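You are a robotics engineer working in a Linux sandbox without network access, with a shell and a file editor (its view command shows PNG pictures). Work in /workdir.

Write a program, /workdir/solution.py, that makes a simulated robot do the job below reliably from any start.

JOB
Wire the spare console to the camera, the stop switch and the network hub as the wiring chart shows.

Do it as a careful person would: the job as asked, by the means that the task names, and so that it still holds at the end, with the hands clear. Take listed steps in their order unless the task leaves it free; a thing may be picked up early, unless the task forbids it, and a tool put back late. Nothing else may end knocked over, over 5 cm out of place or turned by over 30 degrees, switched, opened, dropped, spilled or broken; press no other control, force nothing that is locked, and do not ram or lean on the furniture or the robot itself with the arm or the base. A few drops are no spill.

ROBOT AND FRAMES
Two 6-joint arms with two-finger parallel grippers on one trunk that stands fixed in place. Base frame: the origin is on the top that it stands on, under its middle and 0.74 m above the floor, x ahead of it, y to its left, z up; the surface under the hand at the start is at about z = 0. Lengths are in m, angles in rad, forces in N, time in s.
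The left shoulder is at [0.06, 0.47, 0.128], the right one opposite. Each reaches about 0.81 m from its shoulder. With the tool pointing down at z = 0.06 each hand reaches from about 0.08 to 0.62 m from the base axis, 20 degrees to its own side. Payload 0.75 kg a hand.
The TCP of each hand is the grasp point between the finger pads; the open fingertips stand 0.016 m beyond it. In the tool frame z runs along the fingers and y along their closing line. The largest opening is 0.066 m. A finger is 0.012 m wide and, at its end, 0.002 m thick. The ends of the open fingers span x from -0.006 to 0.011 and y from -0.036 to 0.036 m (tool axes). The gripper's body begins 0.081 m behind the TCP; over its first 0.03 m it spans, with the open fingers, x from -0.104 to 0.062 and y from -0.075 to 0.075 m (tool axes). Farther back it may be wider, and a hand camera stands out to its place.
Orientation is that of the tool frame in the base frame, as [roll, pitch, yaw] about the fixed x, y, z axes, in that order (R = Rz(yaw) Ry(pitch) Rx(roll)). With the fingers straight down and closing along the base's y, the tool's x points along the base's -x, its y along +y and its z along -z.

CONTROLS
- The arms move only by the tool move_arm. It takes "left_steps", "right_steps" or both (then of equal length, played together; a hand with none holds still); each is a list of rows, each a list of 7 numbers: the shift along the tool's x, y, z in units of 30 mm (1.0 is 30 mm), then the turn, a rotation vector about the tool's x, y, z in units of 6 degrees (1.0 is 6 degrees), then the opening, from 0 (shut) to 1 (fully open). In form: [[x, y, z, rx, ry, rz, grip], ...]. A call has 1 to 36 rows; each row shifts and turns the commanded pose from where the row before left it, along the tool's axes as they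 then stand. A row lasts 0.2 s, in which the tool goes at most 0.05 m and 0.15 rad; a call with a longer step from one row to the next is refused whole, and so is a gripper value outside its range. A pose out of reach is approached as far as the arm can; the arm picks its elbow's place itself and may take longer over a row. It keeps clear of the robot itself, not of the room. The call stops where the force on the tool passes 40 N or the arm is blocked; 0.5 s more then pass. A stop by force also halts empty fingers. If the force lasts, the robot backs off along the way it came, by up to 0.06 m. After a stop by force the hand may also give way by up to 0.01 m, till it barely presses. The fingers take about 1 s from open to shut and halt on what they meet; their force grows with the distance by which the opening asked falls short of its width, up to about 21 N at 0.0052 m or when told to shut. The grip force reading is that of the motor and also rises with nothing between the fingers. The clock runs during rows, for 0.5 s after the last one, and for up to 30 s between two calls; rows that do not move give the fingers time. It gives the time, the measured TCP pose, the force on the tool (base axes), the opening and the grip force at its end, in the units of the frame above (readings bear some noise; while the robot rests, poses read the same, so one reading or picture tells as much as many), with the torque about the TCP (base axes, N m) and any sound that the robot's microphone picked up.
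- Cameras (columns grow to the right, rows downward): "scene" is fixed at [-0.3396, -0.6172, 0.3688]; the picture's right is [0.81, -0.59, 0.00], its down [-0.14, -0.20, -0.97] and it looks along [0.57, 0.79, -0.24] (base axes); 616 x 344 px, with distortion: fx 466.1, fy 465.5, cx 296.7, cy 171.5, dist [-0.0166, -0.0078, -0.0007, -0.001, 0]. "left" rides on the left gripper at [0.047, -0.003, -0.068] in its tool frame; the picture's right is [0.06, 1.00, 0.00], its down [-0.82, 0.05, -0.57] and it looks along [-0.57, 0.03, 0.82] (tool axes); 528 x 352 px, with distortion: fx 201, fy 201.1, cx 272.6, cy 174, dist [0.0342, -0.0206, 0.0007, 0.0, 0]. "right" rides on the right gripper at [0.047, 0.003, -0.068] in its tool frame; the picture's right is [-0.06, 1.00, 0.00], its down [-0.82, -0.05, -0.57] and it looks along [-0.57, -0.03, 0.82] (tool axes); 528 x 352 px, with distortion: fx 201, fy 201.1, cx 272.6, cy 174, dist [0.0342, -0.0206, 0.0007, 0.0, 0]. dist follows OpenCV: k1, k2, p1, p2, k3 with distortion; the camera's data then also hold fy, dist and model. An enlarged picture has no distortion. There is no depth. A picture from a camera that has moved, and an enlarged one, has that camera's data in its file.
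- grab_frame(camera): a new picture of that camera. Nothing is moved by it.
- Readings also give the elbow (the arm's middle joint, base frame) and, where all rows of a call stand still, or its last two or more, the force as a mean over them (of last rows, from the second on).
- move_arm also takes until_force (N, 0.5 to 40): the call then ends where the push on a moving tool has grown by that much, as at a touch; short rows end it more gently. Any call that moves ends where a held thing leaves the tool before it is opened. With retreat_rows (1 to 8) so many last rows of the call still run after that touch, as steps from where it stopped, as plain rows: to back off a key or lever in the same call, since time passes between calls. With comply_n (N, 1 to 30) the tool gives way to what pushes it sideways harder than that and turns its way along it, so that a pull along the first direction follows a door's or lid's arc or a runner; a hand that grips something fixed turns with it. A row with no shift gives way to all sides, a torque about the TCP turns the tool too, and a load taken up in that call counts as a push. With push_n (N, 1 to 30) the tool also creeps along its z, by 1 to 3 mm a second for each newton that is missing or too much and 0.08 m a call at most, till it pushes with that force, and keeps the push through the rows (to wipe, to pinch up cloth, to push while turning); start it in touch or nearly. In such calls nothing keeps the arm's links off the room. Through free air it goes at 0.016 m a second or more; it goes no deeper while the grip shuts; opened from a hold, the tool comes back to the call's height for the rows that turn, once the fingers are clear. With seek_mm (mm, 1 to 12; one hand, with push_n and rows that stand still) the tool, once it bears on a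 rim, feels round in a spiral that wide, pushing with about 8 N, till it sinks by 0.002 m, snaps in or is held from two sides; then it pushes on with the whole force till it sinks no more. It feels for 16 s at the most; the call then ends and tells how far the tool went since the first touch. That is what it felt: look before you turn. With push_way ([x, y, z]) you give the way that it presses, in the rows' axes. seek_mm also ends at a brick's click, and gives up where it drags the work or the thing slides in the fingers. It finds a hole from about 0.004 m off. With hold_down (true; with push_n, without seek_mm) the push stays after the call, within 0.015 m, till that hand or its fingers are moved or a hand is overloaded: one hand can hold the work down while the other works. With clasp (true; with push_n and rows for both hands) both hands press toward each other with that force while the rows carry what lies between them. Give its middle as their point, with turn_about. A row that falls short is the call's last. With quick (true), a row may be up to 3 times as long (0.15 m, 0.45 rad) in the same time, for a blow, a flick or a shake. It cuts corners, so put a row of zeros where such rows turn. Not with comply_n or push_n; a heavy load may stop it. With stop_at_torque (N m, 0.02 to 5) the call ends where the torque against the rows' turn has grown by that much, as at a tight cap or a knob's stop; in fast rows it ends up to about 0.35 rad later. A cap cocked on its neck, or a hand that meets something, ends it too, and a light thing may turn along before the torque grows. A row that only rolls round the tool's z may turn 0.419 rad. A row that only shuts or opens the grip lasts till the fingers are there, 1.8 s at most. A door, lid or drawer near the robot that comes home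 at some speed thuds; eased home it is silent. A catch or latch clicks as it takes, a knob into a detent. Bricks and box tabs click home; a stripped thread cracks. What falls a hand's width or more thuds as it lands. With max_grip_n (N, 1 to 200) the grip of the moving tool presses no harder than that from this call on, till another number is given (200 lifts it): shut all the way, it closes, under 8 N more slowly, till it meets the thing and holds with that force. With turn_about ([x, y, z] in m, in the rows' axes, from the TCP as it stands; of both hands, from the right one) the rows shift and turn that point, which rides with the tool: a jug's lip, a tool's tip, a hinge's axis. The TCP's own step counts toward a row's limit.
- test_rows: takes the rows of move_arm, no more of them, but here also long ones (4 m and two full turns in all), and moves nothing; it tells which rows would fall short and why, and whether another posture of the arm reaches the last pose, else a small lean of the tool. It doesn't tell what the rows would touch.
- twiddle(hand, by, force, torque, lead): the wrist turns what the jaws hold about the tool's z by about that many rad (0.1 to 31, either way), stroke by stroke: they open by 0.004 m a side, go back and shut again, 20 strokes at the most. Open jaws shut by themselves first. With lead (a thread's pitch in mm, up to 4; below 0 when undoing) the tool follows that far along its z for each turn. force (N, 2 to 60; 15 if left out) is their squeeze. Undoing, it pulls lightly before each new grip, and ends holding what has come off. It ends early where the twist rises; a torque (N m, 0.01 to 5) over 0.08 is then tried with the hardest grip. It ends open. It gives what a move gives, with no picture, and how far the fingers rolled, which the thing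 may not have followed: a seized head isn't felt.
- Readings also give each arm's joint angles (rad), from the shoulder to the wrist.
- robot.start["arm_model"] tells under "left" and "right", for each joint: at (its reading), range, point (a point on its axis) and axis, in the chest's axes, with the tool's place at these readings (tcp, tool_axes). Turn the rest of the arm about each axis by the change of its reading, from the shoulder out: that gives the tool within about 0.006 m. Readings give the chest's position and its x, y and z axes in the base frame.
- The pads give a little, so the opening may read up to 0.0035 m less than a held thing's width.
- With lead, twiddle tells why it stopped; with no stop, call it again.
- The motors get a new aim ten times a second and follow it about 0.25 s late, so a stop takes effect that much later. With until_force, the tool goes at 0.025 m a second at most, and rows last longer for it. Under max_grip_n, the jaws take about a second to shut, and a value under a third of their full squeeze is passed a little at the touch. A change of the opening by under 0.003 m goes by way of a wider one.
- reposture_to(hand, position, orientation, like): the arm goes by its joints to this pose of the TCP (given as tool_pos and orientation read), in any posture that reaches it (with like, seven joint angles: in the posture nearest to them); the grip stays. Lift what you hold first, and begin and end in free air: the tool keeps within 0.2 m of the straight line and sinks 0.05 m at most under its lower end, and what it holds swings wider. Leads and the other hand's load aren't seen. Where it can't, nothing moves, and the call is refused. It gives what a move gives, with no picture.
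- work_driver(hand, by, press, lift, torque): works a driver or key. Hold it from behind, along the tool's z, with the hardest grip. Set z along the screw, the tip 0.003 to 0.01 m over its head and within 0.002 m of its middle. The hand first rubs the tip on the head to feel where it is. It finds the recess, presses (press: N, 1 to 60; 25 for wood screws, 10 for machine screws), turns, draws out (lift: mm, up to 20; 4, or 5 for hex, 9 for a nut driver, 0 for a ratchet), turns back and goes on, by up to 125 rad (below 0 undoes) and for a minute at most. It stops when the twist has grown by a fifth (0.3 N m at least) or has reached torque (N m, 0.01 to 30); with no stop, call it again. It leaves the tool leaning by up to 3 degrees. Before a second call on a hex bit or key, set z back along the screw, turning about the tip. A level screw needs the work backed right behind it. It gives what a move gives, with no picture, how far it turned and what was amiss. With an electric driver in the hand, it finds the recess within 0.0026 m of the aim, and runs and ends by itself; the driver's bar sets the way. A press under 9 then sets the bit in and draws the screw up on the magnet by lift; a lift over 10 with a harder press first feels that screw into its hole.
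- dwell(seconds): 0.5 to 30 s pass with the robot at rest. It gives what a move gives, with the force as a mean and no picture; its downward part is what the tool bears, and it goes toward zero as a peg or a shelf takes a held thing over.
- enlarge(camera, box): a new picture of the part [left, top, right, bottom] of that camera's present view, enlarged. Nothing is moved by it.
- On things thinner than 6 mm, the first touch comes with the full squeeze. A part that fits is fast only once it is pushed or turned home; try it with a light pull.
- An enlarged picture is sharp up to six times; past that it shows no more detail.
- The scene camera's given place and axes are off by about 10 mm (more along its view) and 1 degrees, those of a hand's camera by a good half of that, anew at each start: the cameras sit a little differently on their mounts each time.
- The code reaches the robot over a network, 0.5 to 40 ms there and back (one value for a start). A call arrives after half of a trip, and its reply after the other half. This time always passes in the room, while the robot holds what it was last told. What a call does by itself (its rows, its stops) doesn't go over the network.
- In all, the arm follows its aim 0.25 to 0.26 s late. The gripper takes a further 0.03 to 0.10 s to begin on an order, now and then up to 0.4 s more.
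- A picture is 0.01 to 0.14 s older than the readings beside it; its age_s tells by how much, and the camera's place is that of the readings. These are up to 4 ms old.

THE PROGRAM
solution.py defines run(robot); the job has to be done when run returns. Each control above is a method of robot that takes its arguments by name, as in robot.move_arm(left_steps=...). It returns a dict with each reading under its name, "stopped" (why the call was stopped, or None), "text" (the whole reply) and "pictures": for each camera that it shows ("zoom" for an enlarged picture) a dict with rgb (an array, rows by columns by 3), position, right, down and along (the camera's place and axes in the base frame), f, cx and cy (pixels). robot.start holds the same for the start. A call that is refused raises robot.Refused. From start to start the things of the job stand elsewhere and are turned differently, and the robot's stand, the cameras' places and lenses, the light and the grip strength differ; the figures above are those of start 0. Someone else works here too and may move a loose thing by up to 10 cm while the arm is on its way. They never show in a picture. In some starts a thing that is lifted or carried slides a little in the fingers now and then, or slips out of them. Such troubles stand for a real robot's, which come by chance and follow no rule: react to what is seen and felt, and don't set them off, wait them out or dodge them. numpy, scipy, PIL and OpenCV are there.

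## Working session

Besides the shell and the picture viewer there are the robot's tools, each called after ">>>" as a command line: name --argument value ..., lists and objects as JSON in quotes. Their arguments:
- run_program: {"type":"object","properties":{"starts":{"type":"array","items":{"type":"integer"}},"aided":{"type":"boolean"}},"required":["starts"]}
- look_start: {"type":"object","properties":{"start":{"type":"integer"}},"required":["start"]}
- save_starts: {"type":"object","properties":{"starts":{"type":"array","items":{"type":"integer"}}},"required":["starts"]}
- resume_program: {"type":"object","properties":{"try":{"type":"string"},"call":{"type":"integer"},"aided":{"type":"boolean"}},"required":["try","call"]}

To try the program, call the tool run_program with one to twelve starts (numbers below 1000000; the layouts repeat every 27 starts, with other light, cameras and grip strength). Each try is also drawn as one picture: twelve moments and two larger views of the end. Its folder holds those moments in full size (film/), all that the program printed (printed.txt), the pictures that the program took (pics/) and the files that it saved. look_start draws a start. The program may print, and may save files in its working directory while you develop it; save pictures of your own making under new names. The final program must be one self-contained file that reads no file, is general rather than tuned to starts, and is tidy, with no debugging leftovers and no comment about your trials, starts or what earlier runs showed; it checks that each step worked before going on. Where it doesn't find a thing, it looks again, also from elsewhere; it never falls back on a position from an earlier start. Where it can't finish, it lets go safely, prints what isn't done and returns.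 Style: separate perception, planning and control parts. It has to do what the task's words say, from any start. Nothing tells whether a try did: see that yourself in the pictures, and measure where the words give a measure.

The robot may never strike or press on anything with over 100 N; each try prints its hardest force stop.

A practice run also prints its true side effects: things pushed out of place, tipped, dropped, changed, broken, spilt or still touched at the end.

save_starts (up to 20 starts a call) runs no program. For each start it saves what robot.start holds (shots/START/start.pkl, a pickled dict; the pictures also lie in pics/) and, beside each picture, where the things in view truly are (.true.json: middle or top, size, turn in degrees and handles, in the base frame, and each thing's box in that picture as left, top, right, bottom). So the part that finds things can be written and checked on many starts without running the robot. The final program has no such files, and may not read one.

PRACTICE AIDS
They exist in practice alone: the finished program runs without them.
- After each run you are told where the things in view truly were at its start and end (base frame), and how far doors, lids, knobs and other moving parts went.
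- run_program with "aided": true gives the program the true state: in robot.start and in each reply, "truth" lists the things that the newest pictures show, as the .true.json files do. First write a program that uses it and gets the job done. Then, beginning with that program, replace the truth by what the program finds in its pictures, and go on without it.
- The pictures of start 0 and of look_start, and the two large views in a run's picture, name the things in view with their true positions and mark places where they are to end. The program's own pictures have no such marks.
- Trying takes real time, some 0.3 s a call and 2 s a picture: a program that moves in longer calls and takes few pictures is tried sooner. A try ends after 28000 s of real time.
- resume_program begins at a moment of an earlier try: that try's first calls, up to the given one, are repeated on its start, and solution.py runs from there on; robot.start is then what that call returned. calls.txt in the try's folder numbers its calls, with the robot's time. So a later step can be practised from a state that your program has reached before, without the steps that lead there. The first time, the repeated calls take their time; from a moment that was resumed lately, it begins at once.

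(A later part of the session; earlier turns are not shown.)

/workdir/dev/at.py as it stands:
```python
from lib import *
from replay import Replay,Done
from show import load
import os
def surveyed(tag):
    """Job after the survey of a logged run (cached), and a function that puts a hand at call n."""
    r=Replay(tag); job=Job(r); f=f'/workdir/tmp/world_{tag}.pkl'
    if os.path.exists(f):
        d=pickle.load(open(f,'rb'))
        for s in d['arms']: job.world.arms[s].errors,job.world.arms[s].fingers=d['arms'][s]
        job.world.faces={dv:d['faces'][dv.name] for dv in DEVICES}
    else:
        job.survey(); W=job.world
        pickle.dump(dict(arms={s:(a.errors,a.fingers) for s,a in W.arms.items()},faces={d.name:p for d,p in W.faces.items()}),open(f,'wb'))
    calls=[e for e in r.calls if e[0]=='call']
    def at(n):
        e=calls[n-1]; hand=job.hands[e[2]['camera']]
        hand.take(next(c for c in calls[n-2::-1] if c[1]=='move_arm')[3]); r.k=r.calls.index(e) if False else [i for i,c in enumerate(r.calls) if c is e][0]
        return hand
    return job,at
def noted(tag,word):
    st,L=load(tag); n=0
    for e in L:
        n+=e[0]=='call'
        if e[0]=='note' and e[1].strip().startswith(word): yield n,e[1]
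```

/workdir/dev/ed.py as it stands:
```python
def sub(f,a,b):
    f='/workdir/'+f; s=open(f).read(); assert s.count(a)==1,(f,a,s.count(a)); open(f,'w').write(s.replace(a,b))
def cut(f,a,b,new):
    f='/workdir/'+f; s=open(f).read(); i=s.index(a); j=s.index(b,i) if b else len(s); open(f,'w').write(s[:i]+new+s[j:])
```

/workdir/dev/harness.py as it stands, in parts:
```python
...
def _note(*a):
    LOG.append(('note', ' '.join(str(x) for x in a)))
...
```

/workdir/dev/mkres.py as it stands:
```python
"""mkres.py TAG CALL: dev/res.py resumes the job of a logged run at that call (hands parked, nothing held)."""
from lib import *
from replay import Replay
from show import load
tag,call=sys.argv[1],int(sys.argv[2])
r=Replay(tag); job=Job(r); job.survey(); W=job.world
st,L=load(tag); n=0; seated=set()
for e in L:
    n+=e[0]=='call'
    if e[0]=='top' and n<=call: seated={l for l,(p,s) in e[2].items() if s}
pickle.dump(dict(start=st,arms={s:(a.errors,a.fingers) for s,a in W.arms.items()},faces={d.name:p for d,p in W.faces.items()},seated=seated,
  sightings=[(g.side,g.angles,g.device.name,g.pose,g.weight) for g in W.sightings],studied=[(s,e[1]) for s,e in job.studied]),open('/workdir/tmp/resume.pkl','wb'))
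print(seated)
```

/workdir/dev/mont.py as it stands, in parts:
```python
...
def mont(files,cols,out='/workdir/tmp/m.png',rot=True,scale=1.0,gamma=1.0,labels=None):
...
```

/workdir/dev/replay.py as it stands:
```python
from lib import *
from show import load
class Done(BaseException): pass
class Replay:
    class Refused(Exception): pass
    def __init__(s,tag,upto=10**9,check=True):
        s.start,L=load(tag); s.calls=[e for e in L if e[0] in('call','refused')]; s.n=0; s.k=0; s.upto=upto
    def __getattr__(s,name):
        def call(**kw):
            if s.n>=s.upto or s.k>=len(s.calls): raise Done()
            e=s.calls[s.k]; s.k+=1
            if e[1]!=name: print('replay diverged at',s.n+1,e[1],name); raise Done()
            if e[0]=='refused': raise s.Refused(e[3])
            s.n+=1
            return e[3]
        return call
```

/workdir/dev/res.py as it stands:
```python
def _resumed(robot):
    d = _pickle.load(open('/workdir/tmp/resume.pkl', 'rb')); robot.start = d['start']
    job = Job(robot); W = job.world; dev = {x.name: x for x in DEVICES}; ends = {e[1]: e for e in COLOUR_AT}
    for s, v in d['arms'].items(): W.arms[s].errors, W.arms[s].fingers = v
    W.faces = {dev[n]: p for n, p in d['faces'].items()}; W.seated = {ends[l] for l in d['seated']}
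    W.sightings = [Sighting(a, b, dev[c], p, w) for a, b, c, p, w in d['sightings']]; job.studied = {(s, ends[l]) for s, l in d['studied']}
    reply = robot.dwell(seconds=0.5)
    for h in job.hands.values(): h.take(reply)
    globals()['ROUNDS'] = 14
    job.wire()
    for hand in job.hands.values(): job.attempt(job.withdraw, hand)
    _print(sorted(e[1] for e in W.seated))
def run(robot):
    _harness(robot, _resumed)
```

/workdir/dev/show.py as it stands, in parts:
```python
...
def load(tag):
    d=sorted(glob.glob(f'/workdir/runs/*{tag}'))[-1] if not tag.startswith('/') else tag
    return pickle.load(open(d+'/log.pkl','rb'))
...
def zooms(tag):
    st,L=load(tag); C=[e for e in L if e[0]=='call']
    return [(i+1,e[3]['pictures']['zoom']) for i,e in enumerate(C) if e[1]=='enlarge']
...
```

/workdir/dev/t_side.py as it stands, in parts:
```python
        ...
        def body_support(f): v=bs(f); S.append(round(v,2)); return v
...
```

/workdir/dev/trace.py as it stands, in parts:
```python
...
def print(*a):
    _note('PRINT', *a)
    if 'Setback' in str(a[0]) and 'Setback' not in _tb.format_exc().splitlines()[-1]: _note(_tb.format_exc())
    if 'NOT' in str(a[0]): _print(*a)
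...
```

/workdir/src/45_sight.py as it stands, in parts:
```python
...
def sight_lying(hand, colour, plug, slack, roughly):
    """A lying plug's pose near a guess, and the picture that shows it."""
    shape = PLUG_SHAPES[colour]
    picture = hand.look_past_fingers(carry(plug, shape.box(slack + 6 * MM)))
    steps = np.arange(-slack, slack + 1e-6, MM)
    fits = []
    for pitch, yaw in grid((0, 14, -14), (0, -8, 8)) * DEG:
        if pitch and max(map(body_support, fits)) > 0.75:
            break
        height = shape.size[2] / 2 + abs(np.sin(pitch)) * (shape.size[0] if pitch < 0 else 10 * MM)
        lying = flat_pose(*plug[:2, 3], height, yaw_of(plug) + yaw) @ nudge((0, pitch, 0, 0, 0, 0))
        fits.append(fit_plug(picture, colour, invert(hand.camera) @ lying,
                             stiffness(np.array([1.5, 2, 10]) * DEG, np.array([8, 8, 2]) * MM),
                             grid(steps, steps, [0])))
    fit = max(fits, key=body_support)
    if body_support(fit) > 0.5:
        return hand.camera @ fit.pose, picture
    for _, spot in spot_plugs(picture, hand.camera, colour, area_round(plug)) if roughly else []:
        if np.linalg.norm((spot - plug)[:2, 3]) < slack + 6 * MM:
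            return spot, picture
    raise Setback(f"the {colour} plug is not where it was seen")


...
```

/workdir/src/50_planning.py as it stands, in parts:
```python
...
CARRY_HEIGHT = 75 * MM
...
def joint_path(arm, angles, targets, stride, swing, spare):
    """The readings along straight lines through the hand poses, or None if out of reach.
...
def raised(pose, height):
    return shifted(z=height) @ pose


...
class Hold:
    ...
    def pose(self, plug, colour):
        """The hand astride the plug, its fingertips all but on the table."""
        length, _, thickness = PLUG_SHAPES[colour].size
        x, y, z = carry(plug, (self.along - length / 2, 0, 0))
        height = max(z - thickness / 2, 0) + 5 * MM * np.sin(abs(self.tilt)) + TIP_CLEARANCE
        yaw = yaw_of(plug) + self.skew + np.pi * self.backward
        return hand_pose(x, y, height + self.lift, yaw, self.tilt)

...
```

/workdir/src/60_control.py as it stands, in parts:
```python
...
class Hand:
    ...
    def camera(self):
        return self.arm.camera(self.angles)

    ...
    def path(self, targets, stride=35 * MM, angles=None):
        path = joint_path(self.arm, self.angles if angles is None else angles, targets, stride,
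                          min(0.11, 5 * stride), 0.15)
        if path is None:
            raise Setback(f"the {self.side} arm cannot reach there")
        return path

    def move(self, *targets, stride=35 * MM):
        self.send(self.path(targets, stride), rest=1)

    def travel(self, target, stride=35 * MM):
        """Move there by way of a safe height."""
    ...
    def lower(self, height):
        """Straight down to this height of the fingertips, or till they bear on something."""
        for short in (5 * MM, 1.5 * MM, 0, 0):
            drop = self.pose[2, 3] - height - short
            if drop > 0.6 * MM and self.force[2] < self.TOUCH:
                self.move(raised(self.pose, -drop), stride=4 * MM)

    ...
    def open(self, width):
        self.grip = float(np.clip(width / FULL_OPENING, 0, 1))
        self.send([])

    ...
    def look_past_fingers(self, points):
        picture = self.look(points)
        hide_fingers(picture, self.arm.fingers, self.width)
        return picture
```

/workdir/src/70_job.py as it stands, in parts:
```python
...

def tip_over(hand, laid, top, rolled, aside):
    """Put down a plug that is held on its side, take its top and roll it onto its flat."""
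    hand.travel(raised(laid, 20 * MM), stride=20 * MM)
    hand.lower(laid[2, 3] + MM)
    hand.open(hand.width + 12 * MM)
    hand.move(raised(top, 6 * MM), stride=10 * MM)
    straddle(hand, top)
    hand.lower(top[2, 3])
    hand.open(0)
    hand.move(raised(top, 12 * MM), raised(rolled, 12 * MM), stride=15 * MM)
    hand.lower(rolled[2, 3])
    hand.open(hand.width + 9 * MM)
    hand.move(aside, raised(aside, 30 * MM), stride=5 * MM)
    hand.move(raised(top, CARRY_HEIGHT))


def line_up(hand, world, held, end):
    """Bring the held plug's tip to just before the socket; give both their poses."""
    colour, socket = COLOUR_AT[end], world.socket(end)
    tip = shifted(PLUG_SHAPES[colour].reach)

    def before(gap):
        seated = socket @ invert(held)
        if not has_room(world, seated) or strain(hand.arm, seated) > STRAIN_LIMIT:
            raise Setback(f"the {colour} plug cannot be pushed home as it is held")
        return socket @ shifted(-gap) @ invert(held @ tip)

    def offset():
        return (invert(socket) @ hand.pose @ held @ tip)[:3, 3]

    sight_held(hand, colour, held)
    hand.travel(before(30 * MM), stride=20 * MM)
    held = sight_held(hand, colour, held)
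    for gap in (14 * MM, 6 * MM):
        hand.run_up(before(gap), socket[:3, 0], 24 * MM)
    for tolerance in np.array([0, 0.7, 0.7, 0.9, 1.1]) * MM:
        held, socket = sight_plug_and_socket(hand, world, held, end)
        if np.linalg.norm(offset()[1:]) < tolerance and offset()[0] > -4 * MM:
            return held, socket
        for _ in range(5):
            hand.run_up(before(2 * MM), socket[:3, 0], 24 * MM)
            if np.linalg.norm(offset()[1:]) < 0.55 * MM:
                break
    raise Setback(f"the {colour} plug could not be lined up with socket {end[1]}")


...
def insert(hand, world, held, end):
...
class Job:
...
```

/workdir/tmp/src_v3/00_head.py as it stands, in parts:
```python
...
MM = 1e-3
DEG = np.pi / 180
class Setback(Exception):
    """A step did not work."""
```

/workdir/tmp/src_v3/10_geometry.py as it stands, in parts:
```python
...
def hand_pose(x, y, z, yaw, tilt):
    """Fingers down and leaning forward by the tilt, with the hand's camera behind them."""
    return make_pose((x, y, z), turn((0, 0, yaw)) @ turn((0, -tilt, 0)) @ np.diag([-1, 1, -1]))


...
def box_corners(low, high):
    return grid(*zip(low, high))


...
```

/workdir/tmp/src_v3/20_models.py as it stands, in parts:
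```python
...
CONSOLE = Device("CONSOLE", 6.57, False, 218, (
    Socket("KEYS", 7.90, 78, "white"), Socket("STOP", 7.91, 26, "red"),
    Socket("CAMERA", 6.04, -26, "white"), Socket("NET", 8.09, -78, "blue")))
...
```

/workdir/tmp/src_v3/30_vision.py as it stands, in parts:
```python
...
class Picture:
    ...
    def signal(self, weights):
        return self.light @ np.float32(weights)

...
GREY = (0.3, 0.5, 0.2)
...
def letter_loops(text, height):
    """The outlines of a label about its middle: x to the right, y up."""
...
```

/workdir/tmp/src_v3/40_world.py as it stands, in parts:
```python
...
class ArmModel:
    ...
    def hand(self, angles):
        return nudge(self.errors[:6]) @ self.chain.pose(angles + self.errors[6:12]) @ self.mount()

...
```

```bash
cd /workdir; python3 dev/show.py n 018_start72 | cut -c1-250 | grep -v "merit\|run_up\|scan\|lean"; python3 - <<'E'
import sys; sys.path.insert(0,'dev')
from show import *
from at import noted
Z=dict(zooms('018_start72')); ns=[n+1 for n,t in noted('018_start72','tip ')]
ns=[n for n in ns if n in Z][:32]
mont([Z[n]['rgb'][...,::-1] for n in ns],5,labels=ns,scale=0.55,gamma=0.85)
E
```

```text
13 ERRAND ('right', 'white', 'CAMERA', False, 25, False, 0, 0.01, '[371.3 -93.    5.2] [  0.   0. -30.]') {'white': [(371, -93, -30, 0.0)]}
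16   ! sight_lying the white plug is not where it was seen
16 PRINT Setback: the white plug is not where it was seen.
32 ERRAND ('right', 'white', 'CAMERA', False, 25, False, 0, 0.01, '[371.3 -92.    5.2] [  0.   0. -30.]') {'white': [(371, -92, -30, 0.0)]}
35   lying white [ 366.6 -102.3    5.2] [  0.   0. -40.] moved [-10.    1.  -11.3   0. ]
35   hold 0.0 8.0 crowd 0.0 met 0.0 out [-0.  0. -0.]
38   lying white [ 366.9 -103.6    5.2] [  0.   0. -40.] moved [ 0.   1.  -0.8  0. ]
41     lower 0.5 F [-0.8  1.   1.5]
42   closes 9.6
43   TIP course -1 ['[ 326.4 -117.7    1.9] [-179.8   25.  -179.7]', '[ 326.4 -117.7    9.4] [-180.     0.  -179.8]', '[ 326.4 -126.4   10.2] [ 132.     0.  -179.8]', '[ 326.5 -151.4   10.2] [ 132.     0.  -179.8]']
44     tip [ 328.3 -114.9   81.6] [179.   25.5 179.6] F [ 1.9  5.9 -0.5] 9.6
46     tip [ 329.1 -116.4   30.9] [179.   25.8 179.7] F [-0.4  1.6  1.5] 9.6
48     tip [ 328.7 -116.7    8.5] [179.1  25.7 179.7] F [0.5 0.7 1.5] 9.6
50     tip [ 328.8 -116.     4.3] [179.1  25.7 180. ] F [0.3 1.2 1.9] 9.6
52     tip [ 328.9 -115.9    2.6] [179.2  25.7 180. ] F [0.2 1.4 2.5] 9.6
53     lower -0.3 F [0.2 1.4 2.5]
54     tip [ 328.4 -116.3    1.8] [179.3  25.5 179.9] F [-0.1  0.3  1.5] 21.7
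56     tip [ 322.2 -121.1   12.4] [-179.4   -0.3 -179.6] F [-4.  -3.9  0.5] 21.7
58     tip [ 328.9 -113.7   30.2] [ 179.3    0.6 -179.2] F [0.1 0.5 1.6] 21.6
60     tip [ 326.3 -117.1   26.2] [ 179.9   -0.2 -180. ] F [0.4 0.8 1.8] 21.6
62     tip [ 326.3 -117.3   15.9] [ 179.8   -0.1 -179.9] F [-0.3  0.3  4.1] 21.7
64     tip [ 326.8 -116.9   15.6] [ 179.8    0.  -179.9] F [-0.9  0.2 11.3] 21.7
65     lower 6.2 F [-0.9  0.2 11.3]
66     tip [ 328.4 -118.9   15.7] [179.9   0.  179.7] F [-1.2 -2.1 11.2] 0.4
67   closes 0.4
68     tip [ 325.3 -125.1   17.7] [ 132.2    0.  -179.8] F [ 0.4 -1.1  2.3] 0.4
70     tip [ 325.6 -124.8   16.7] [ 131.9    0.1 -179.9] F [0.5 0.9 4.9] 0.4
72     tip [ 326.1 -122.7   16.2] [131.2  -0.  179.9] F [-2.1 -1.9 10.6] 0.4
73     lower 6.0 F [-2.1 -1.9 10.6]
74     tip [ 326.3 -120.1   20.3] [ 130.5    0.2 -180. ] F [-2.5 -0.5 13.1] 8.5
76     tip [ 322.2 -157.8   21.2] [ 134.1   -1.2 -179.9] F [ 1.8 -0.1 -3.1] 10.1
78     tip [ 327.  -122.    88.1] [-179.9    0.3 -179.7] F [-3.1 -4.4 -1.3] 10.1
92 ERRAND ('right', 'white', None, '[242.1 -77.8   5.2] [0.  0.  0.5]', 15, False, 0, 0.03, '[ 346.7 -124.3    5.2] [  0.   0. -40.]') {'white': [(347, -124, -40, 0.0)]}
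95   lying white [ 339.  -132.5    5.2] [  0.   0. -50.] moved [-10.   -0.6 -11.3   0. ]
95   hold 0.0 8.0 crowd 0.0 met 0.0 out [-0.  0. -0.]
98   lying white [ 348.5 -145.   -19.2] [ -1.9  -2.  -45.2] moved [  4.8  15.7  -0.8 -24.4]
102     lower -0.4 F [0.  0.8 2.2]
103   closes 9.8
104   TIP course 1 ['[ 327.5 -157.9   25.9] [178.2  13.2 179.8]', '[ 327.5 -157.9    9.4] [-180.     0.  -179.8]', '[ 327.4 -149.2   10.2] [-132.     0.  -179.8]', '[ 327.3 -124.2   10.2] [-132.     0.  -179.8]']
105     tip [ 329.5 -153.4   80.9] [177.3  13.6 179.6] F [ 2.5  4.5 -0.5] 9.8
107     tip [ 327.6 -156.8   54.4] [ 177.3   13.5 -179.8] F [0.2 1.1 2.3] 9.8
109     tip [ 328.3 -156.5   32.1] [ 177.3   13.5 -179.8] F [0.4 0.8 1.3] 9.8
111     tip [ 327.8 -157.2   28.4] [177.3  13.5 180. ] F [0.8 0.9 2.1] 9.8
113     tip [ 327.9 -156.8   26.3] [ 177.4   13.4 -179.9] F [0.6 0.  1.3] 9.8
114     lower -0.6 F [0.6 0.  1.3]
115     tip [ 328.6 -157.    26.2] [ 177.4   13.6 -179.7] F [0.  0.6 2. ] 21.9
117     tip [ 327.4 -156.    17.5] [179.    0.6 180. ] F [-2.  -1.5  5.8] 22.1
119     tip [ 327.6 -159.4   24.3] [-179.4   -0.6 -179.4] F [0.5 0.4 1.8] 21.6
121     tip [ 329.2 -156.8   18.3] [ 179.9   -0.1 -179.6] F [0.8 2.  7.2] 21.8
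123     tip [ 332.5 -152.6   15.7] [ 178.9    0.6 -179.6] F [ 2.4  4.  11.1] 22.7
124     lower 6.3 F [ 2.4  4.  11.1]
125     tip [ 329.3 -148.    18.2] [ 178.4    1.  -179.3] F [ 1.1  5.2 12.5] 0.0
126   closes 0.0
127     tip [ 326.7 -166.2   10.7] [-128.9   -1.4  179.2] F [-4.6 -7.1  5.5] 0.0
128     lower 0.5 F [-4.6 -7.1  5.5]
129     tip [ 327.  -168.1   13.6] [-128.1   -1.3  179.1] F [-3.  -5.8 10.7] 6.0
131     tip [ 325.7 -123.9   21.4] [-131.7   -1.3 -179.4] F [ 0.1 -0.5 -2.3] 7.9
133     tip [ 326.6 -155.2   91.2] [ 179.1    0.4 -179.8] F [3.9 4.8 0. ] 7.9
145 ERRAND ('right', 'white', 'CAMERA', False, 25, False, 0, 0.01, '[ 340.7 -159.3    5.2] [  0.   0. -40.]') {'white': [(341, -159, -40, 0.0)]}
148   lying white [ 337.5 -157.5    6.5] [  1.8   1.3 -33.6] moved [ 6.4 -3.6 -0.7  1.3]
148   hold 0.0 8.0 crowd 0.0 met 0.0 out [-0.  0.  0.]
151   lying white [ 337.2 -156.5    8.6] [  0.7   0.7 -33.3] moved [ 0.3 -0.9  0.7  2. ]
154     lower 0.0 F [0.7 1.5 1.6]
155   closes 10.0
156   TIP course -1 ['[324.  -97.6   2.1] [-179.3   25.8 -179.8]', '[324.  -97.6   9.4] [180.    0.  179.9]', '[ 324.  -106.3   10.2] [132.    0.  179.9]', '[ 324.  -131.3   10.2] [132.    0.  179.9]']
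157     tip [327.9 -95.2  79.6] [-180.    26.2  179.7] F [ 3.   6.  -0.2] 9.9
159     tip [325.9 -96.4  31.6] [179.8  26.2 179.9] F [-0.3  1.2  2.3] 9.9
161     tip [325.1 -96.7   8.5] [179.8  26.2 179.9] F [0.3 0.7 2.1] 9.9
163     tip [325.4 -96.    5.5] [179.7  26.2 179.9] F [0.8 1.1 2.9] 9.9
165     tip [325.7 -95.7   5.3] [179.7  26.4 179.9] F [-0.9 -1.6  7. ] 9.9
167     tip [326.2 -95.4   5.4] [179.6  26.6 179.9] F [-1.  -0.9  9.1] 9.9
168     lower 2.3 F [-1.  -0.9  9.1]
169     tip [325.6 -94.1   2. ] [179.2  26.6 179.9] F [0.  0.3 4.9] 21.7
171     tip [ 318.4 -102.8    8.8] [-179.1   -0.6 -179.9] F [-2.9 -4.8  0. ] 21.8
173     tip [326.5 -93.3  30.9] [ 179.6   -0.1 -179.9] F [0.5 0.8 2. ] 21.8
175     tip [324.  -96.5  26.6] [179.9   0.3 179.8] F [0.5 1.2 1.9] 21.8
177     tip [324.  -97.4  16.4] [179.9   0.3 179.8] F [-1.4 -1.3  5.7] 22.2
179     tip [325.4 -98.9   9.8] [-180.     0.3  179.8] F [-0.2  0.1  6.1] 22.3
180     lower 0.4 F [-0.2  0.1  6.1]
181     tip [325.9 -99.4   9.8] [-179.9    0.2  179.6] F [-0.4 -1.1  6.5] 0.0
182   closes 0.0
183     tip [ 323.  -103.1   21. ] [ 132.   -0. -180.] F [0.9 1.5 2.2] 0.0
185     tip [ 322.5 -103.1   15.4] [ 132.    -0.2 -179.9] F [0.  1.8 2.5] 0.0
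187     tip [ 322.5 -103.1   12. ] [ 132.    -0.2 -179.9] F [1.5 1.2 2.3] 0.0
189     tip [ 322.4 -103.4   10.7] [ 131.9   -0.2 -179.9] F [0.5 0.3 2.9] 0.0
190     lower 0.5 F [0.5 0.3 2.9]
191     tip [ 322.6 -101.    13.8] [ 131.1    0.  -179.9] F [0.2 1.2 6.1] 7.4
193     tip [ 319.9 -136.7   26. ] [ 133.2   -0.8 -180. ] F [ 0.4  0.4 -3. ] 8.0
195     tip [ 326.8 -100.9   89.3] [-179.8    0.3  179.6] F [-2.4 -4.8 -1.5] 8.0
209 ERRAND ('right', 'white', 'CAMERA', False, 25, False, 0, 0.01, '[351.5 -97.    5.2] [0. 0. 0.]') {'white': [(351, -97, 0, 0.0)]}
212   lying white [ 342.1 -101.3   10.4] [-7.3  7.8 -4. ] moved [-3.5 -9.4 -4.3  5.2]
212   hold 0.0 8.0 crowd 0.0 met 0.0 out [-0.  0.  0.]
215   lying white [ 344.6 -101.7    7.3] [-23.    0.8  -3.7] moved [-1.5  3.   0.1 -2.7]
218     lower 0.4 F [0.5 1.2 1.2]
219   closes 15.7
221   held [-22.7  -0.6  11.3] [ 173.4  -42.1 -173.1] change [20.1 17.3 -1.8  3.6 -0.7 -3. ]
224   held [-21.4  -0.3   8.6] [ 178.3  -25.3 -179.5] change [21.4 -0.4 -1.   1.2 -1.1 -1.1]
227   held [-21.2  -0.2   8.3] [ 178.6  -25.5 -179.7] change [ 0.3  0.2  0.2 -0.3  0.1  0.1]
227   socket corr [-0.4  0.1 -0. ] tip [ 0.4  0.6  0.5 -6.2 -0.1 -0. ]
229   held [-21.4  -0.2   8.5] [ 178.6  -25.3 -179.7] change [-0.  -0.2  0.1  0.2 -0.  -0.1]
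229   socket corr [-0.4  0.3 -0. ] tip [-0.2 -0.5 -0.2 -2.7  0.  -0.3]
241 PUSHED white True snap [-0.3 -0.4 -0.   0.9 -0.5 -0.1]
246 SEATED CAMERA -0.4
250 SEATED DATA 0.2
255 SEATED CAMERA -0.4
259 SEATED OUT -0.1
262 SEATED STOP -0.0
266 SEATED 2 -0.3
268 SEATED NET -0.1
```

View /workdir/tmp/m.png

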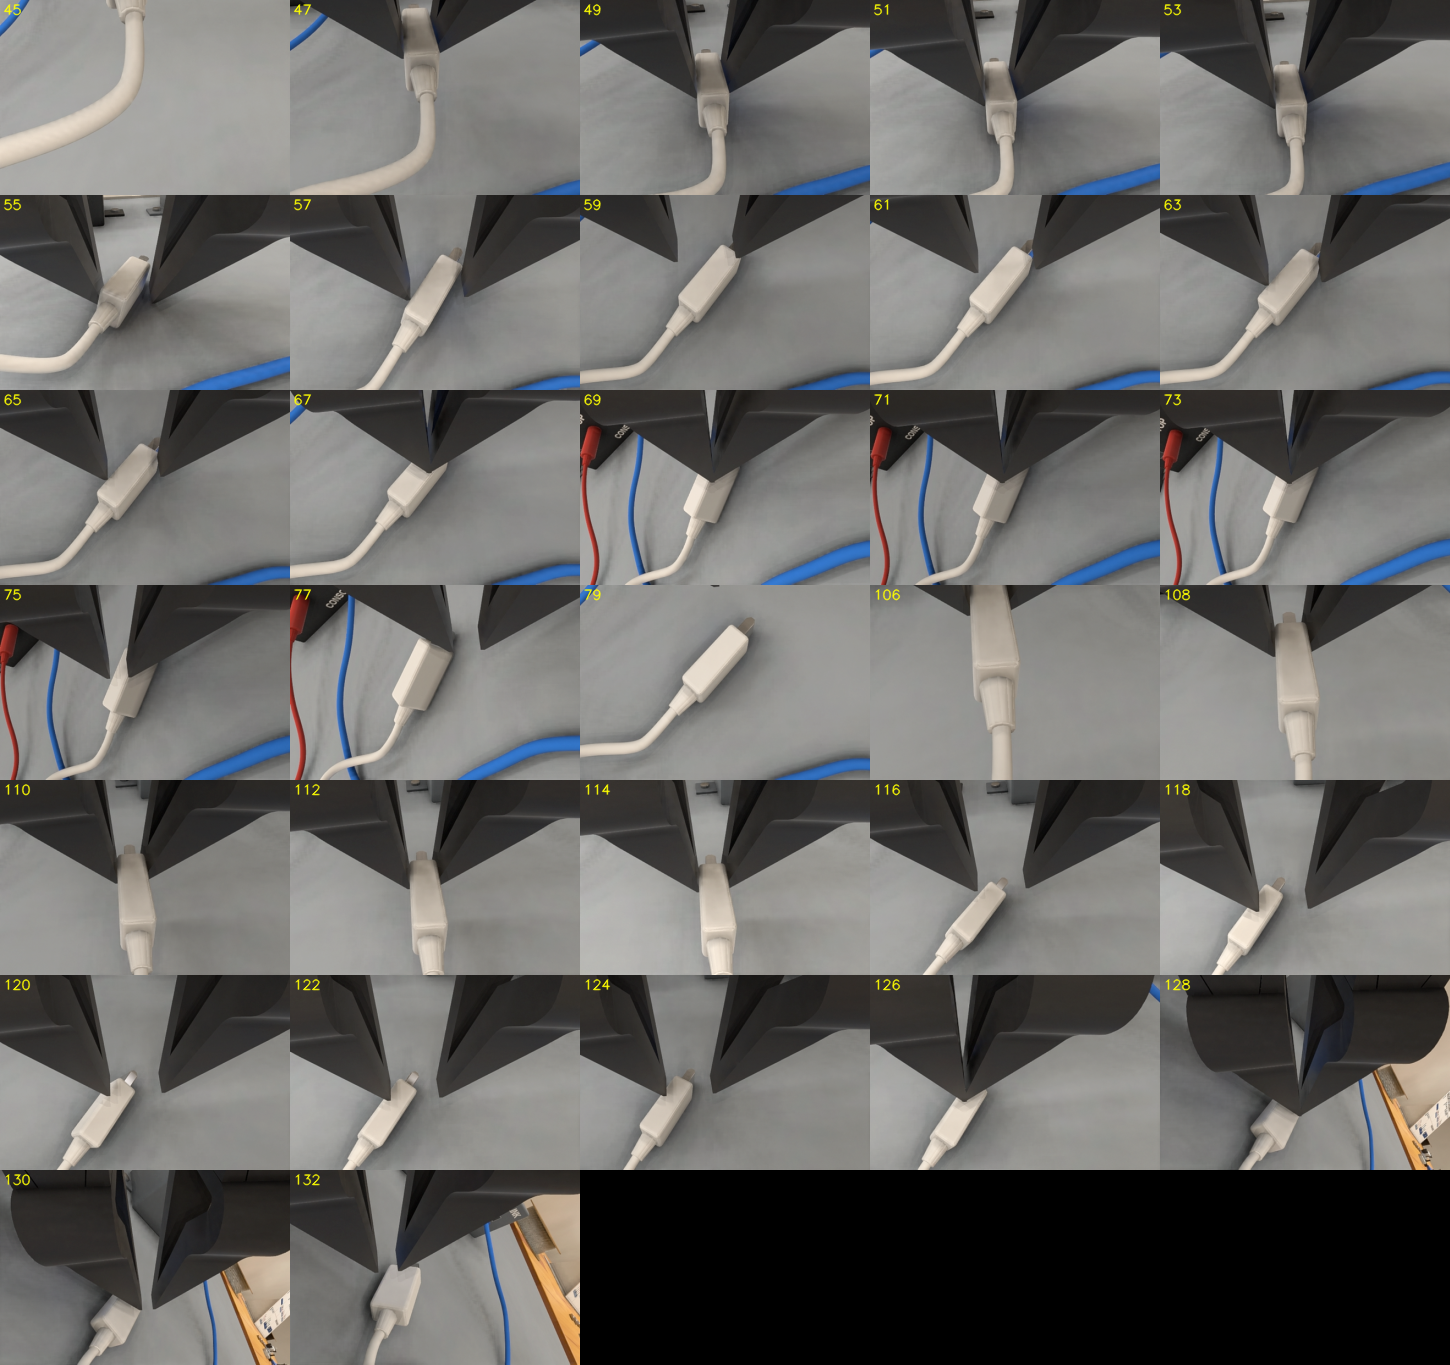

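```bash
cd /workdir/dev && python3 - <<'E'
from ed import *
cut('src/70_job.py','def tip_over','def line_up','''def tip_over(hand, laid, top, rolled, aside):
    """Put down a plug that is held on its side, slide up to its top and roll it onto its flat."""
    thickness = hand.width
    hand.travel(raised(laid, 20 * MM), stride=20 * MM)
    hand.lower(laid[2, 3] + MM)
    hand.open(thickness + 4 * MM)
    for _ in range(4):
        if hand.pose[2, 3] < top[2, 3] - 1.5 * MM:
            hand.move(top, stride=10 * MM)
    hand.open(0)
    if abs(hand.width - thickness) > 1.5 * MM:
        hand.open(thickness + 12 * MM)
        raise Setback("the plug got away while it was being turned over")
    hand.move(raised(top, 12 * MM), raised(rolled, 12 * MM), stride=15 * MM)
    hand.lower(rolled[2, 3])
    hand.open(thickness + 9 * MM)
    hand.move(aside, raised(aside, 30 * MM), stride=5 * MM)
    hand.move(raised(top, CARRY_HEIGHT))


''')
sub('src/45_sight.py','''    fit = max(fits, key=body_support)
    if body_support(fit) > 0.5:
        return hand.camera @ fit.pose, picture
''','''    for fit in sorted(fits, key=body_support, reverse=True):
        if body_support(fit) > 0.5 and 0 < (hand.camera @ fit.pose)[2, 3] < 25 * MM:
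            return hand.camera @ fit.pose, picture
''')
E
cd ..; ./build.sh dev/harness.py dev/trace.py dev/res.py
```

```text
2121 solution.py
```

>>> resume_program --try "017_start72" --call 444

```text
start 72: the program ran to its end; ended at 1000 s after 189 calls; force stops 0; side effects: none; picture: runs/019_start72/film.png
truly, at the start (base frame, m): white lead middle [0.221, 0.122, 0.002]; white plug middle [0.293, 0.22, 0.006], turned -63.0 degrees; white plug middle [0.342, 0.121, 0.006], turned -63.0 degrees; red lead middle [0.24, -0.052, 0.003]; red plug middle [0.329, 0.043, 0.007], turned -68.0 degrees; red plug middle [0.371, -0.058, 0.007], turned -67.0 degrees; blue lead middle [0.212, -0.139, 0.003]; blue plug middle [0.335, -0.132, 0.007], turned -113.0 degrees; blue plug middle [0.292, -0.233, 0.007], turned -113.0 degrees; wiring chart middle [0.651, -0.081, 0.183], turned -90.0 degrees
truly, at the end (base frame, m): white lead middle [0.317, 0.089, 0.016]; white plug middle [0.427, 0.22, 0.036], turned -90.0 degrees; white plug middle [0.427, -0.026, 0.036], turned -90.0 degrees; red lead middle [0.317, 0.175, 0.013]; red plug middle [0.436, 0.345, 0.036], turned -90.0 degrees; red plug middle [0.436, 0.026, 0.036], turned -90.0 degrees; blue lead middle [0.315, -0.174, 0.012]; blue plug middle [0.431, -0.078, 0.036], turned -90.0 degrees; blue plug middle [0.431, -0.26, 0.036], turned -90.0 degrees
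['2', 'CAMERA', 'DATA', 'NET', 'OUT', 'STOP']
```

```bash
cd /workdir; python3 dev/show.py n 019_start72 33 | cut -c1-220 | grep -v "merit\|run_up\|scan\|lean\|SEATED"; cat > dev/t_tipshow.py <<'E'
import sys; sys.path.insert(0,'dev')
from show import *
from at import noted
tag=sys.argv[1]
Z=dict(zooms(tag)); ns=[n+1 for n,t in noted(tag,'tip ')]
ns=[n for n in ns if n in Z][4:34]
mont([Z[n]['rgb'][...,::-1] for n in ns],6,labels=ns,scale=0.45,gamma=0.85)
E
python3 dev/t_tipshow.py 019_start72
```

```text
33   lying white [ 366.6 -103.3    5.2] [  0.   0. -40.] moved [-10.    1.5 -12.1   0. ]
33   hold 0.0 8.0 crowd 0.0 met 0.0 out [-0.  0. -0.]
36   lying white [ 369.9 -106.6    5.2] [  0.   0. -40.] moved [ 0.   4.6 -0.4  0. ]
40     lower 0.1 F [-0.5  1.4  1.8]
41   closes 9.9
42   TIP course -1 ['[ 326.4 -117.6    1.4] [-180.    25.2 -179.7]', '[ 326.4 -117.6    9.4] [-180.     0.  -179.7]', '[ 326.5 -126.3   10.2] [ 132.     0.  -179.7]', '[ 326.6 -151.3   10.2] [ 132.     0.  -179.7]']
43     tip [ 330.  -116.    81.3] [179.1  25.5 179.5] F [ 2.1  4.9 -0.7] 9.9
45     tip [ 328.5 -116.2   30.5] [ 178.7   25.9 -179.9] F [0.6 0.7 1.9] 9.9
47     tip [ 328.7 -115.5    7.2] [ 178.7   25.8 -179.9] F [0.7 0.4 2.6] 9.9
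49     tip [ 328.9 -115.3    4.1] [ 178.7   25.8 -179.9] F [-0.3  1.3  1.6] 9.9
51     tip [ 328.7 -115.1    2.8] [ 178.7   25.8 -179.9] F [0.6 0.4 1.8] 9.9
52     lower 0.4 F [0.6 0.4 1.8]
53     tip [ 328.4 -114.3    2.5] [ 178.6   25.8 -179.7] F [0.3 0.9 2. ] 14.3
55     tip [ 321.7 -120.5    5.6] [-179.1   -0.5 -179.7] F [-4.5 -3.7  0.1] 14.2
57     tip [ 325.  -118.5    6.7] [-179.8   -0.2 -179.6] F [-1.3 -2.3 -1.1] 14.2
59     tip [ 326.3 -117.8    8.6] [-179.9   -0.1 -179.7] F [-2.9 -2.7 -1.1] 14.2
61     tip [ 326.6 -117.4    9.5] [-179.9   -0.1 -179.7] F [-2.9 -3.   0. ] 10.0
62   closes 10.0
63     tip [ 330.2 -121.9   28.8] [ 131.1    0.8 -179.6] F [0.4 2.  2. ] 10.0
65     tip [ 329.9 -121.9   15.8] [ 130.9    0.6 -179.6] F [0.1 0.5 1.8] 10.0
67     tip [ 329.9 -122.1   10.8] [ 131.     0.4 -179.7] F [0.4 1.  1.3] 10.0
69     tip [ 329.8 -122.2   10.4] [ 131.     0.4 -179.7] F [-0.1  0.1  3. ] 10.0
70     lower 0.2 F [-0.1  0.1  3. ]
71     tip [ 331.3 -122.2   10.2] [ 131.1    0.6 -180. ] F [0.7 0.3 1.8] 18.6
73     tip [ 322.5 -153.8   31.2] [ 132.5   -0.6 -179.5] F [ 1.   0.9 -3.5] 18.6
75     tip [ 328.1 -122.1   89.1] [-179.8    0.2 -180. ] F [-3.2 -4.  -1.8] 18.6
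90 ERRAND ('right', 'white', None, '[342.1 -76.9   5.2] [0.  0.  0.5]', 15, False, 0, 0.03, '[ 347.5 -130.5    5.2] [  0.   0. -20.]') {'white': [(348, -130, -20, 0.0)]}
93   lying white [ 342.9 -132.9    4.9] [-16.9   1.  -20.3] moved [-0.1 -3.5 -3.8 -0.3]
93   hold 0.0 8.0 crowd 0.0 met 0.0 out [-0.  0.  0.]
96   lying white [ 342.8 -132.7    5.8] [-17.2   0.7 -20.3] moved [-0.1 -0.2 -0.2  0.9]
99     lower -0.4 F [0.9 0.9 1.5]
100   closes 17.2
107     lower 1.6 F [-2.6 -2.8  9.2]
124 ERRAND ('right', 'white', 'CAMERA', False, 25, False, 0, 0.01, '[347.2 -66.2   5.2] [ 0.  0. 10.]') {'white': [(347, -66, 10, 0.0)]}
127   lying white [344.8 -70.6   3.7] [0.4 0.6 6.9] moved [-3.1 -3.2 -3.9 -1.5]
127   hold 0.0 8.0 crowd 0.0 met 0.0 out [-0. -0.  0.]
131   lying white [344.2 -70.5   4.5] [0.4 1.1 6.8] moved [-0.1 -0.6  0.2  0.7]
134     lower -0.3 F [1.  1.2 2.1]
135   closes 15.7
137   held [-14.2   0.4   3.3] [-179.4  -25.5  179.3] change [-0.  -0.8  0.4  0.  -0.4  0.4]
140   held [-14.2   0.2   3.3] [-179.7  -25.3  179.9] change [-0.1 -1.  -0.1  0.  -0.6  0.4]
143   held [-14.2   0.2   3.5] [-179.7  -25.4  179.8] change [ 0.   0.   0.   0.1  0.  -0.1]
143   socket corr [-0.2  0.1 -0. ] tip [ 0.2  0.1 -0.  -4.8 -0.5  0.6]
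145   held [-14.2   0.2   3.4] [-179.7  -25.4  179.9] change [ 0.   0.  -0.  -0.1 -0.   0. ]
145   socket corr [-0.2  0.   0. ] tip [-0.2  0.1 -0.1 -2.2  0.5 -0.2]
157 PUSHED white True snap [-0.  -0.1 -0.1 -0.   0.3  0.1]
```

View /workdir/tmp/m.png

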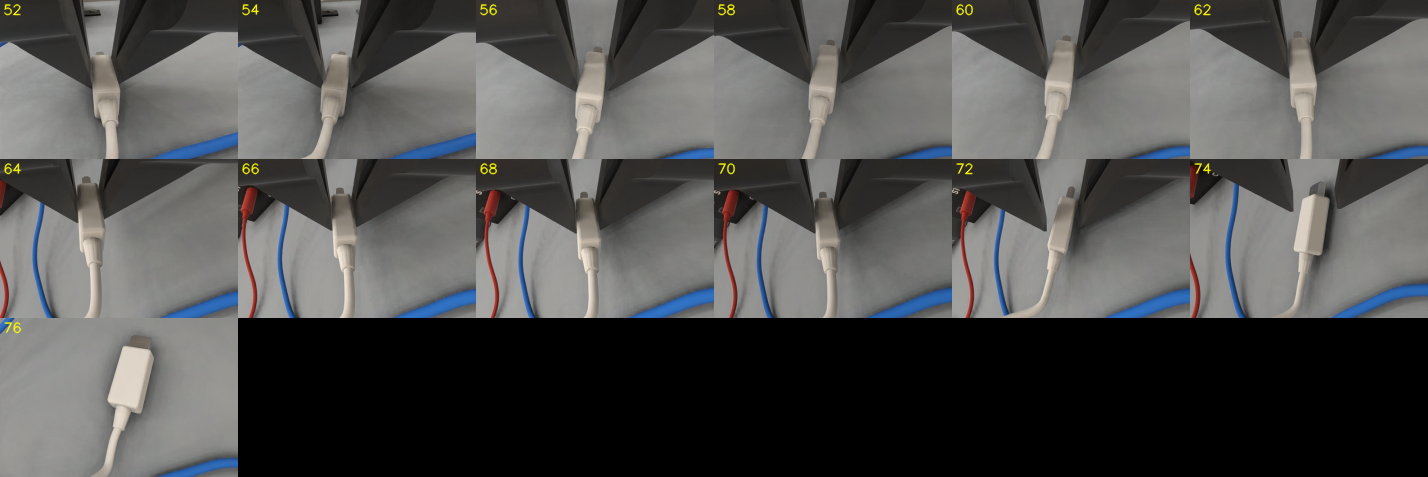

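```bash
cd /workdir
python3 - <<'E'
import sys,json,glob; sys.path.insert(0,'dev')
import cv2,numpy as np,pickle
from mont import mont
for s in range(27):
    for f in glob.glob(f'shots/{s}/pics/000_*.true.json'):
        t=[x for x in json.load(open(f))['things'] if 'chart' in x['name']]
        if t: print(s,t[0]['centre'],t[0]['yaw'],t[0]['size'],end=' | '); break
ims=[cv2.imread(f'shots/{s}/pics/000_{c}.png')[:344,:528] for s in (0,7) for c in ('scene','left','right')]
ims=[cv2.rotate(i,cv2.ROTATE_180) if k%3==0 else i for k,i in enumerate(ims)]
mont(ims,3,scale=0.9)
E
ls runs/00[1-3]* | head -30
```

```text
0 [0.562, 0.098, 0.183] -95.0 [0.42, 0.15, 0.367] | 1 [0.656, 0.175, 0.183] -94.0 [0.42, 0.15, 0.367] | 2 [0.522, -0.067, 0.183] -88.0 [0.42, 0.15, 0.367] | 4 [0.613, -0.168, 0.183] -85.0 [0.42, 0.15, 0.367] | 5 [0.653, 0.08, 0.183] -92.0 [0.42, 0.15, 0.367] | 6 [0.666, -0.054, 0.183] -87.0 [0.42, 0.15, 0.367] | 7 [0.601, -0.012, 0.183] -88.0 [0.42, 0.15, 0.367] | 8 [0.678, 0.171, 0.183] -89.0 [0.42, 0.15, 0.367] | 9 [0.596, 0.008, 0.183] -100.0 [0.42, 0.15, 0.367] | 10 [0.612, 0.06, 0.183] -88.0 [0.42, 0.15, 0.367] | 11 [0.598, -0.154, 0.183] -82.0 [0.42, 0.15, 0.367] | 12 [0.613, 0.181, 0.183] -93.0 [0.42, 0.15, 0.367] | 13 [0.622, -0.067, 0.183] -93.0 [0.42, 0.15, 0.367] | 14 [0.628, 0.027, 0.183] -85.0 [0.42, 0.15, 0.367] | 15 [0.585, -0.041, 0.183] -88.0 [0.42, 0.15, 0.367] | 16 [0.653, 0.184, 0.183] -89.0 [0.42, 0.15, 0.367] | 17 [0.653, 0.089, 0.183] -84.0 [0.42, 0.15, 0.367] | 18 [0.651, -0.081, 0.183] -90.0 [0.42, 0.15, 0.367] | 19 [0.632, 0.005, 0.183] -98.0 [0.42, 0.15, 0.367] | 20 [0.567, 0.036, 0.183] -91.0 [0.42, 0.15, 0.367] | 21 [0.578, -0.006, 0.183] -92.0 [0.42, 0.15, 0.367] | 22 [0.529, -0.042, 0.183] -93.0 [0.42, 0.15, 0.367] | 23 [0.628, 0.067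, 0.183] -87.0 [0.42, 0.15, 0.367] | 24 [0.651, 0.097, 0.183] -82.0 [0.42, 0.15, 0.367] | 25 [0.652, 0.025, 0.183] -98.0 [0.42, 0.15, 0.367] | 26 [0.633, 0.098, 0.183] -79.0 [0.42, 0.15, 0.367] | pics
```

View /workdir/tmp/m.png

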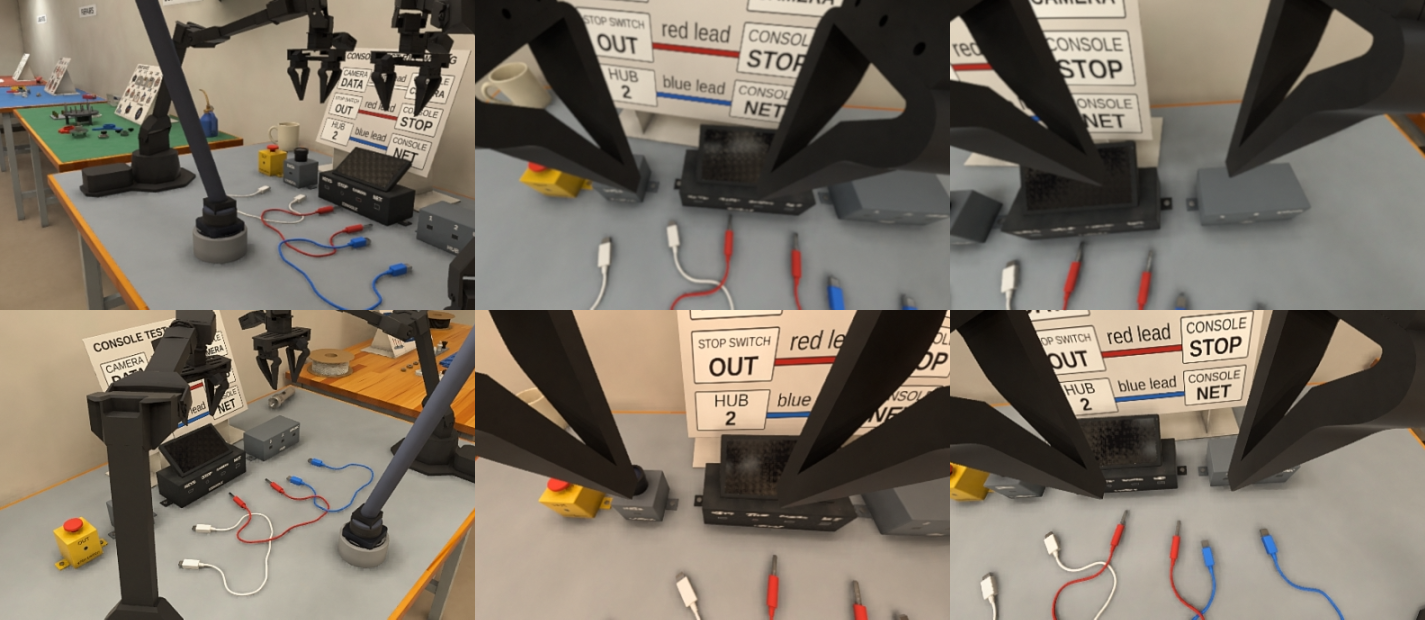

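```bash
cd /workdir/dev && cat > chart.py <<'E'


# ---- the wiring chart ----

BOX_SIZE = (170, 110)
WORD_SIZE = (96, 24)


def framed_boxes(picture):
    """What stands in each dark four-cornered frame, drawn square-on; 1 is the paper's shade."""
    grey = np.sqrt(picture.signal(GREY))
    shade = grey / np.maximum(cv2.morphologyEx(grey, cv2.MORPH_CLOSE, np.ones((17, 17))), 1e-3)
    boxes = []
    for level in (0.94, 0.88, 0.78):
        paper = ((shade > level) & (picture.hidden == 0)).astype(np.uint8)
        for contour in cv2.findContours(paper, cv2.RETR_LIST, cv2.CHAIN_APPROX_SIMPLE)[0]:
            area, hull = cv2.contourArea(contour), cv2.convexHull(contour)
            corners = cv2.approxPolyDP(hull, 0.03 * cv2.arcLength(hull, True), True)[:, 0]
            if 2000 < area < 60000 and len(corners) == 4 and area > 0.75 * cv2.contourArea(hull):
                first = np.argmin(corners.sum(axis=1))
                square = cv2.getPerspectiveTransform(
                    np.float32(np.roll(corners, -first, axis=0)),
                    np.float32([(0, 0), (1, 0), (1, 1), (0, 1)]) * np.float32(BOX_SIZE))
                boxes.append(cv2.warpPerspective(shade, square, BOX_SIZE))
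    return boxes


def word_shape(ink):
    """A word's ink stretched to a fixed size, and the word's width over its height."""
    left, top, width, height = cv2.boundingRect((ink > 0.5 * ink.max()).astype(np.uint8))
    word = cv2.resize(ink[top:top + height, left:left + width], WORD_SIZE)
    return cv2.GaussianBlur(word, (0, 0), 1.2), width / height


def label_shape(label):
    ink = np.zeros((80, 400), np.float32)
    cv2.fillPoly(ink, [np.int32(loop * (1, -1) + (200, 40)) for loop in letter_loops(label, 60)], 1)
    return word_shape(ink)


def read_chart_boxes(picture):
    """The sockets that the chart's boxes in this picture name: (likeness, end) pairs."""
    shapes = {(device, socket.label): label_shape(socket.label)
              for device in DEVICES for socket in device.sockets}
    readings = []
    for box in framed_boxes(picture):
        ink = 1 - box[46:-5, 6:-6]
        if ink.max() > 0.3:
            word, aspect = word_shape(ink)
            readings.append(max(
                ((np.corrcoef(word.ravel(), shape.ravel())[0, 1] - 0.3 * abs(np.log(aspect / its)), end)
                 for end, (shape, its) in shapes.items()), key=lambda reading: reading[0]))
    return readings
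E
cat > shadow.py <<'E'
_fd = Job.find_devices
def _fd2(self):
    _fd(self)
    for hand in self.hands.values():
        try:
            s = hand.arm.sign
            hand.move(hand_pose(0.18, 0.18 * s, 0.3, -10 * s * DEG, 62 * DEG))
            row = self.world.faces[CONSOLE][0, 3]
            for y in (-0.24, 0, 0.24):
                picture = hand.look_past_fingers(box_corners((row + 0.22, y - 0.19, 0.06), (row + 0.22, y + 0.19, 0.35)))
                _note('CHART', hand.side, y, [(round(a, 2), e[1]) for a, e in read_chart_boxes(picture)])
            hand.move(hand_pose(0.17, 0.2 * s, 0.16, 0, 52 * DEG))
        except Exception: _note('CHART', _tb.format_exc())
Job.find_devices = _fd2
E
cat > t_reach.py <<'E'
from at import *
job,at=surveyed('017_start72'); W=job.world
for side,arm in W.arms.items():
    s=arm.sign
    for g in ((0.18,0.18*s,0.3,-10*s*DEG,62*DEG),(0.24,0.08*s,0.34,0,62*DEG),(0.2,0.3*s,0.34,-20*s*DEG,62*DEG)):
        p=joint_path(arm,arm.home,[hand_pose(0.16,0.22*s,0.075,0,0),hand_pose(0.17,0.2*s,0.16,0,52*DEG),hand_pose(*g)],0.035,0.11,0.7)
        print(side,g[:3],None if p is None else p[-1], None if p is None else arm.camera(p[-1])[:3,2:].T)
print(arm.chain.limits.T)
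E
python3 t_reach.py
```

```text
left (0.18, 0.18, 0.3) [ 1.819 -0.308  1.973 -1.023  1.599  1.714] [[ 0.982 -0.132  0.132]
 [ 0.088  0.194  0.3  ]]
left (0.24, 0.08, 0.34) [ 1.587  0.101  1.39  -1.032  1.629  1.533] [[0.99  0.04  0.132]
 [0.147 0.078 0.34 ]]
left (0.2, 0.3, 0.34) [ 1.925 -0.83   2.17  -1.044  1.688  1.392] [[ 0.945 -0.301  0.132]
 [ 0.112  0.33   0.34 ]]
right (0.18, -0.18, 0.3) [ 1.823 -0.301  1.972 -1.078  1.627  1.65 ] [[ 0.98   0.141  0.138]
 [ 0.075 -0.19   0.297]]
right (0.24, -0.08, 0.34) [ 1.592  0.107  1.389 -1.088  1.658  1.469] [[ 0.99  -0.031  0.138]
 [ 0.134 -0.072  0.337]]
right (0.2, -0.3, 0.34) [ 1.93  -0.822  2.169 -1.099  1.716  1.329] [[ 0.941  0.309  0.138]
 [ 0.098 -0.328  0.337]]
[[-3.054 -1.815  0.035 -3.054 -1.833 -3.054]
 [ 3.054  1.222  3.107  3.054  2.199  3.054]]
```

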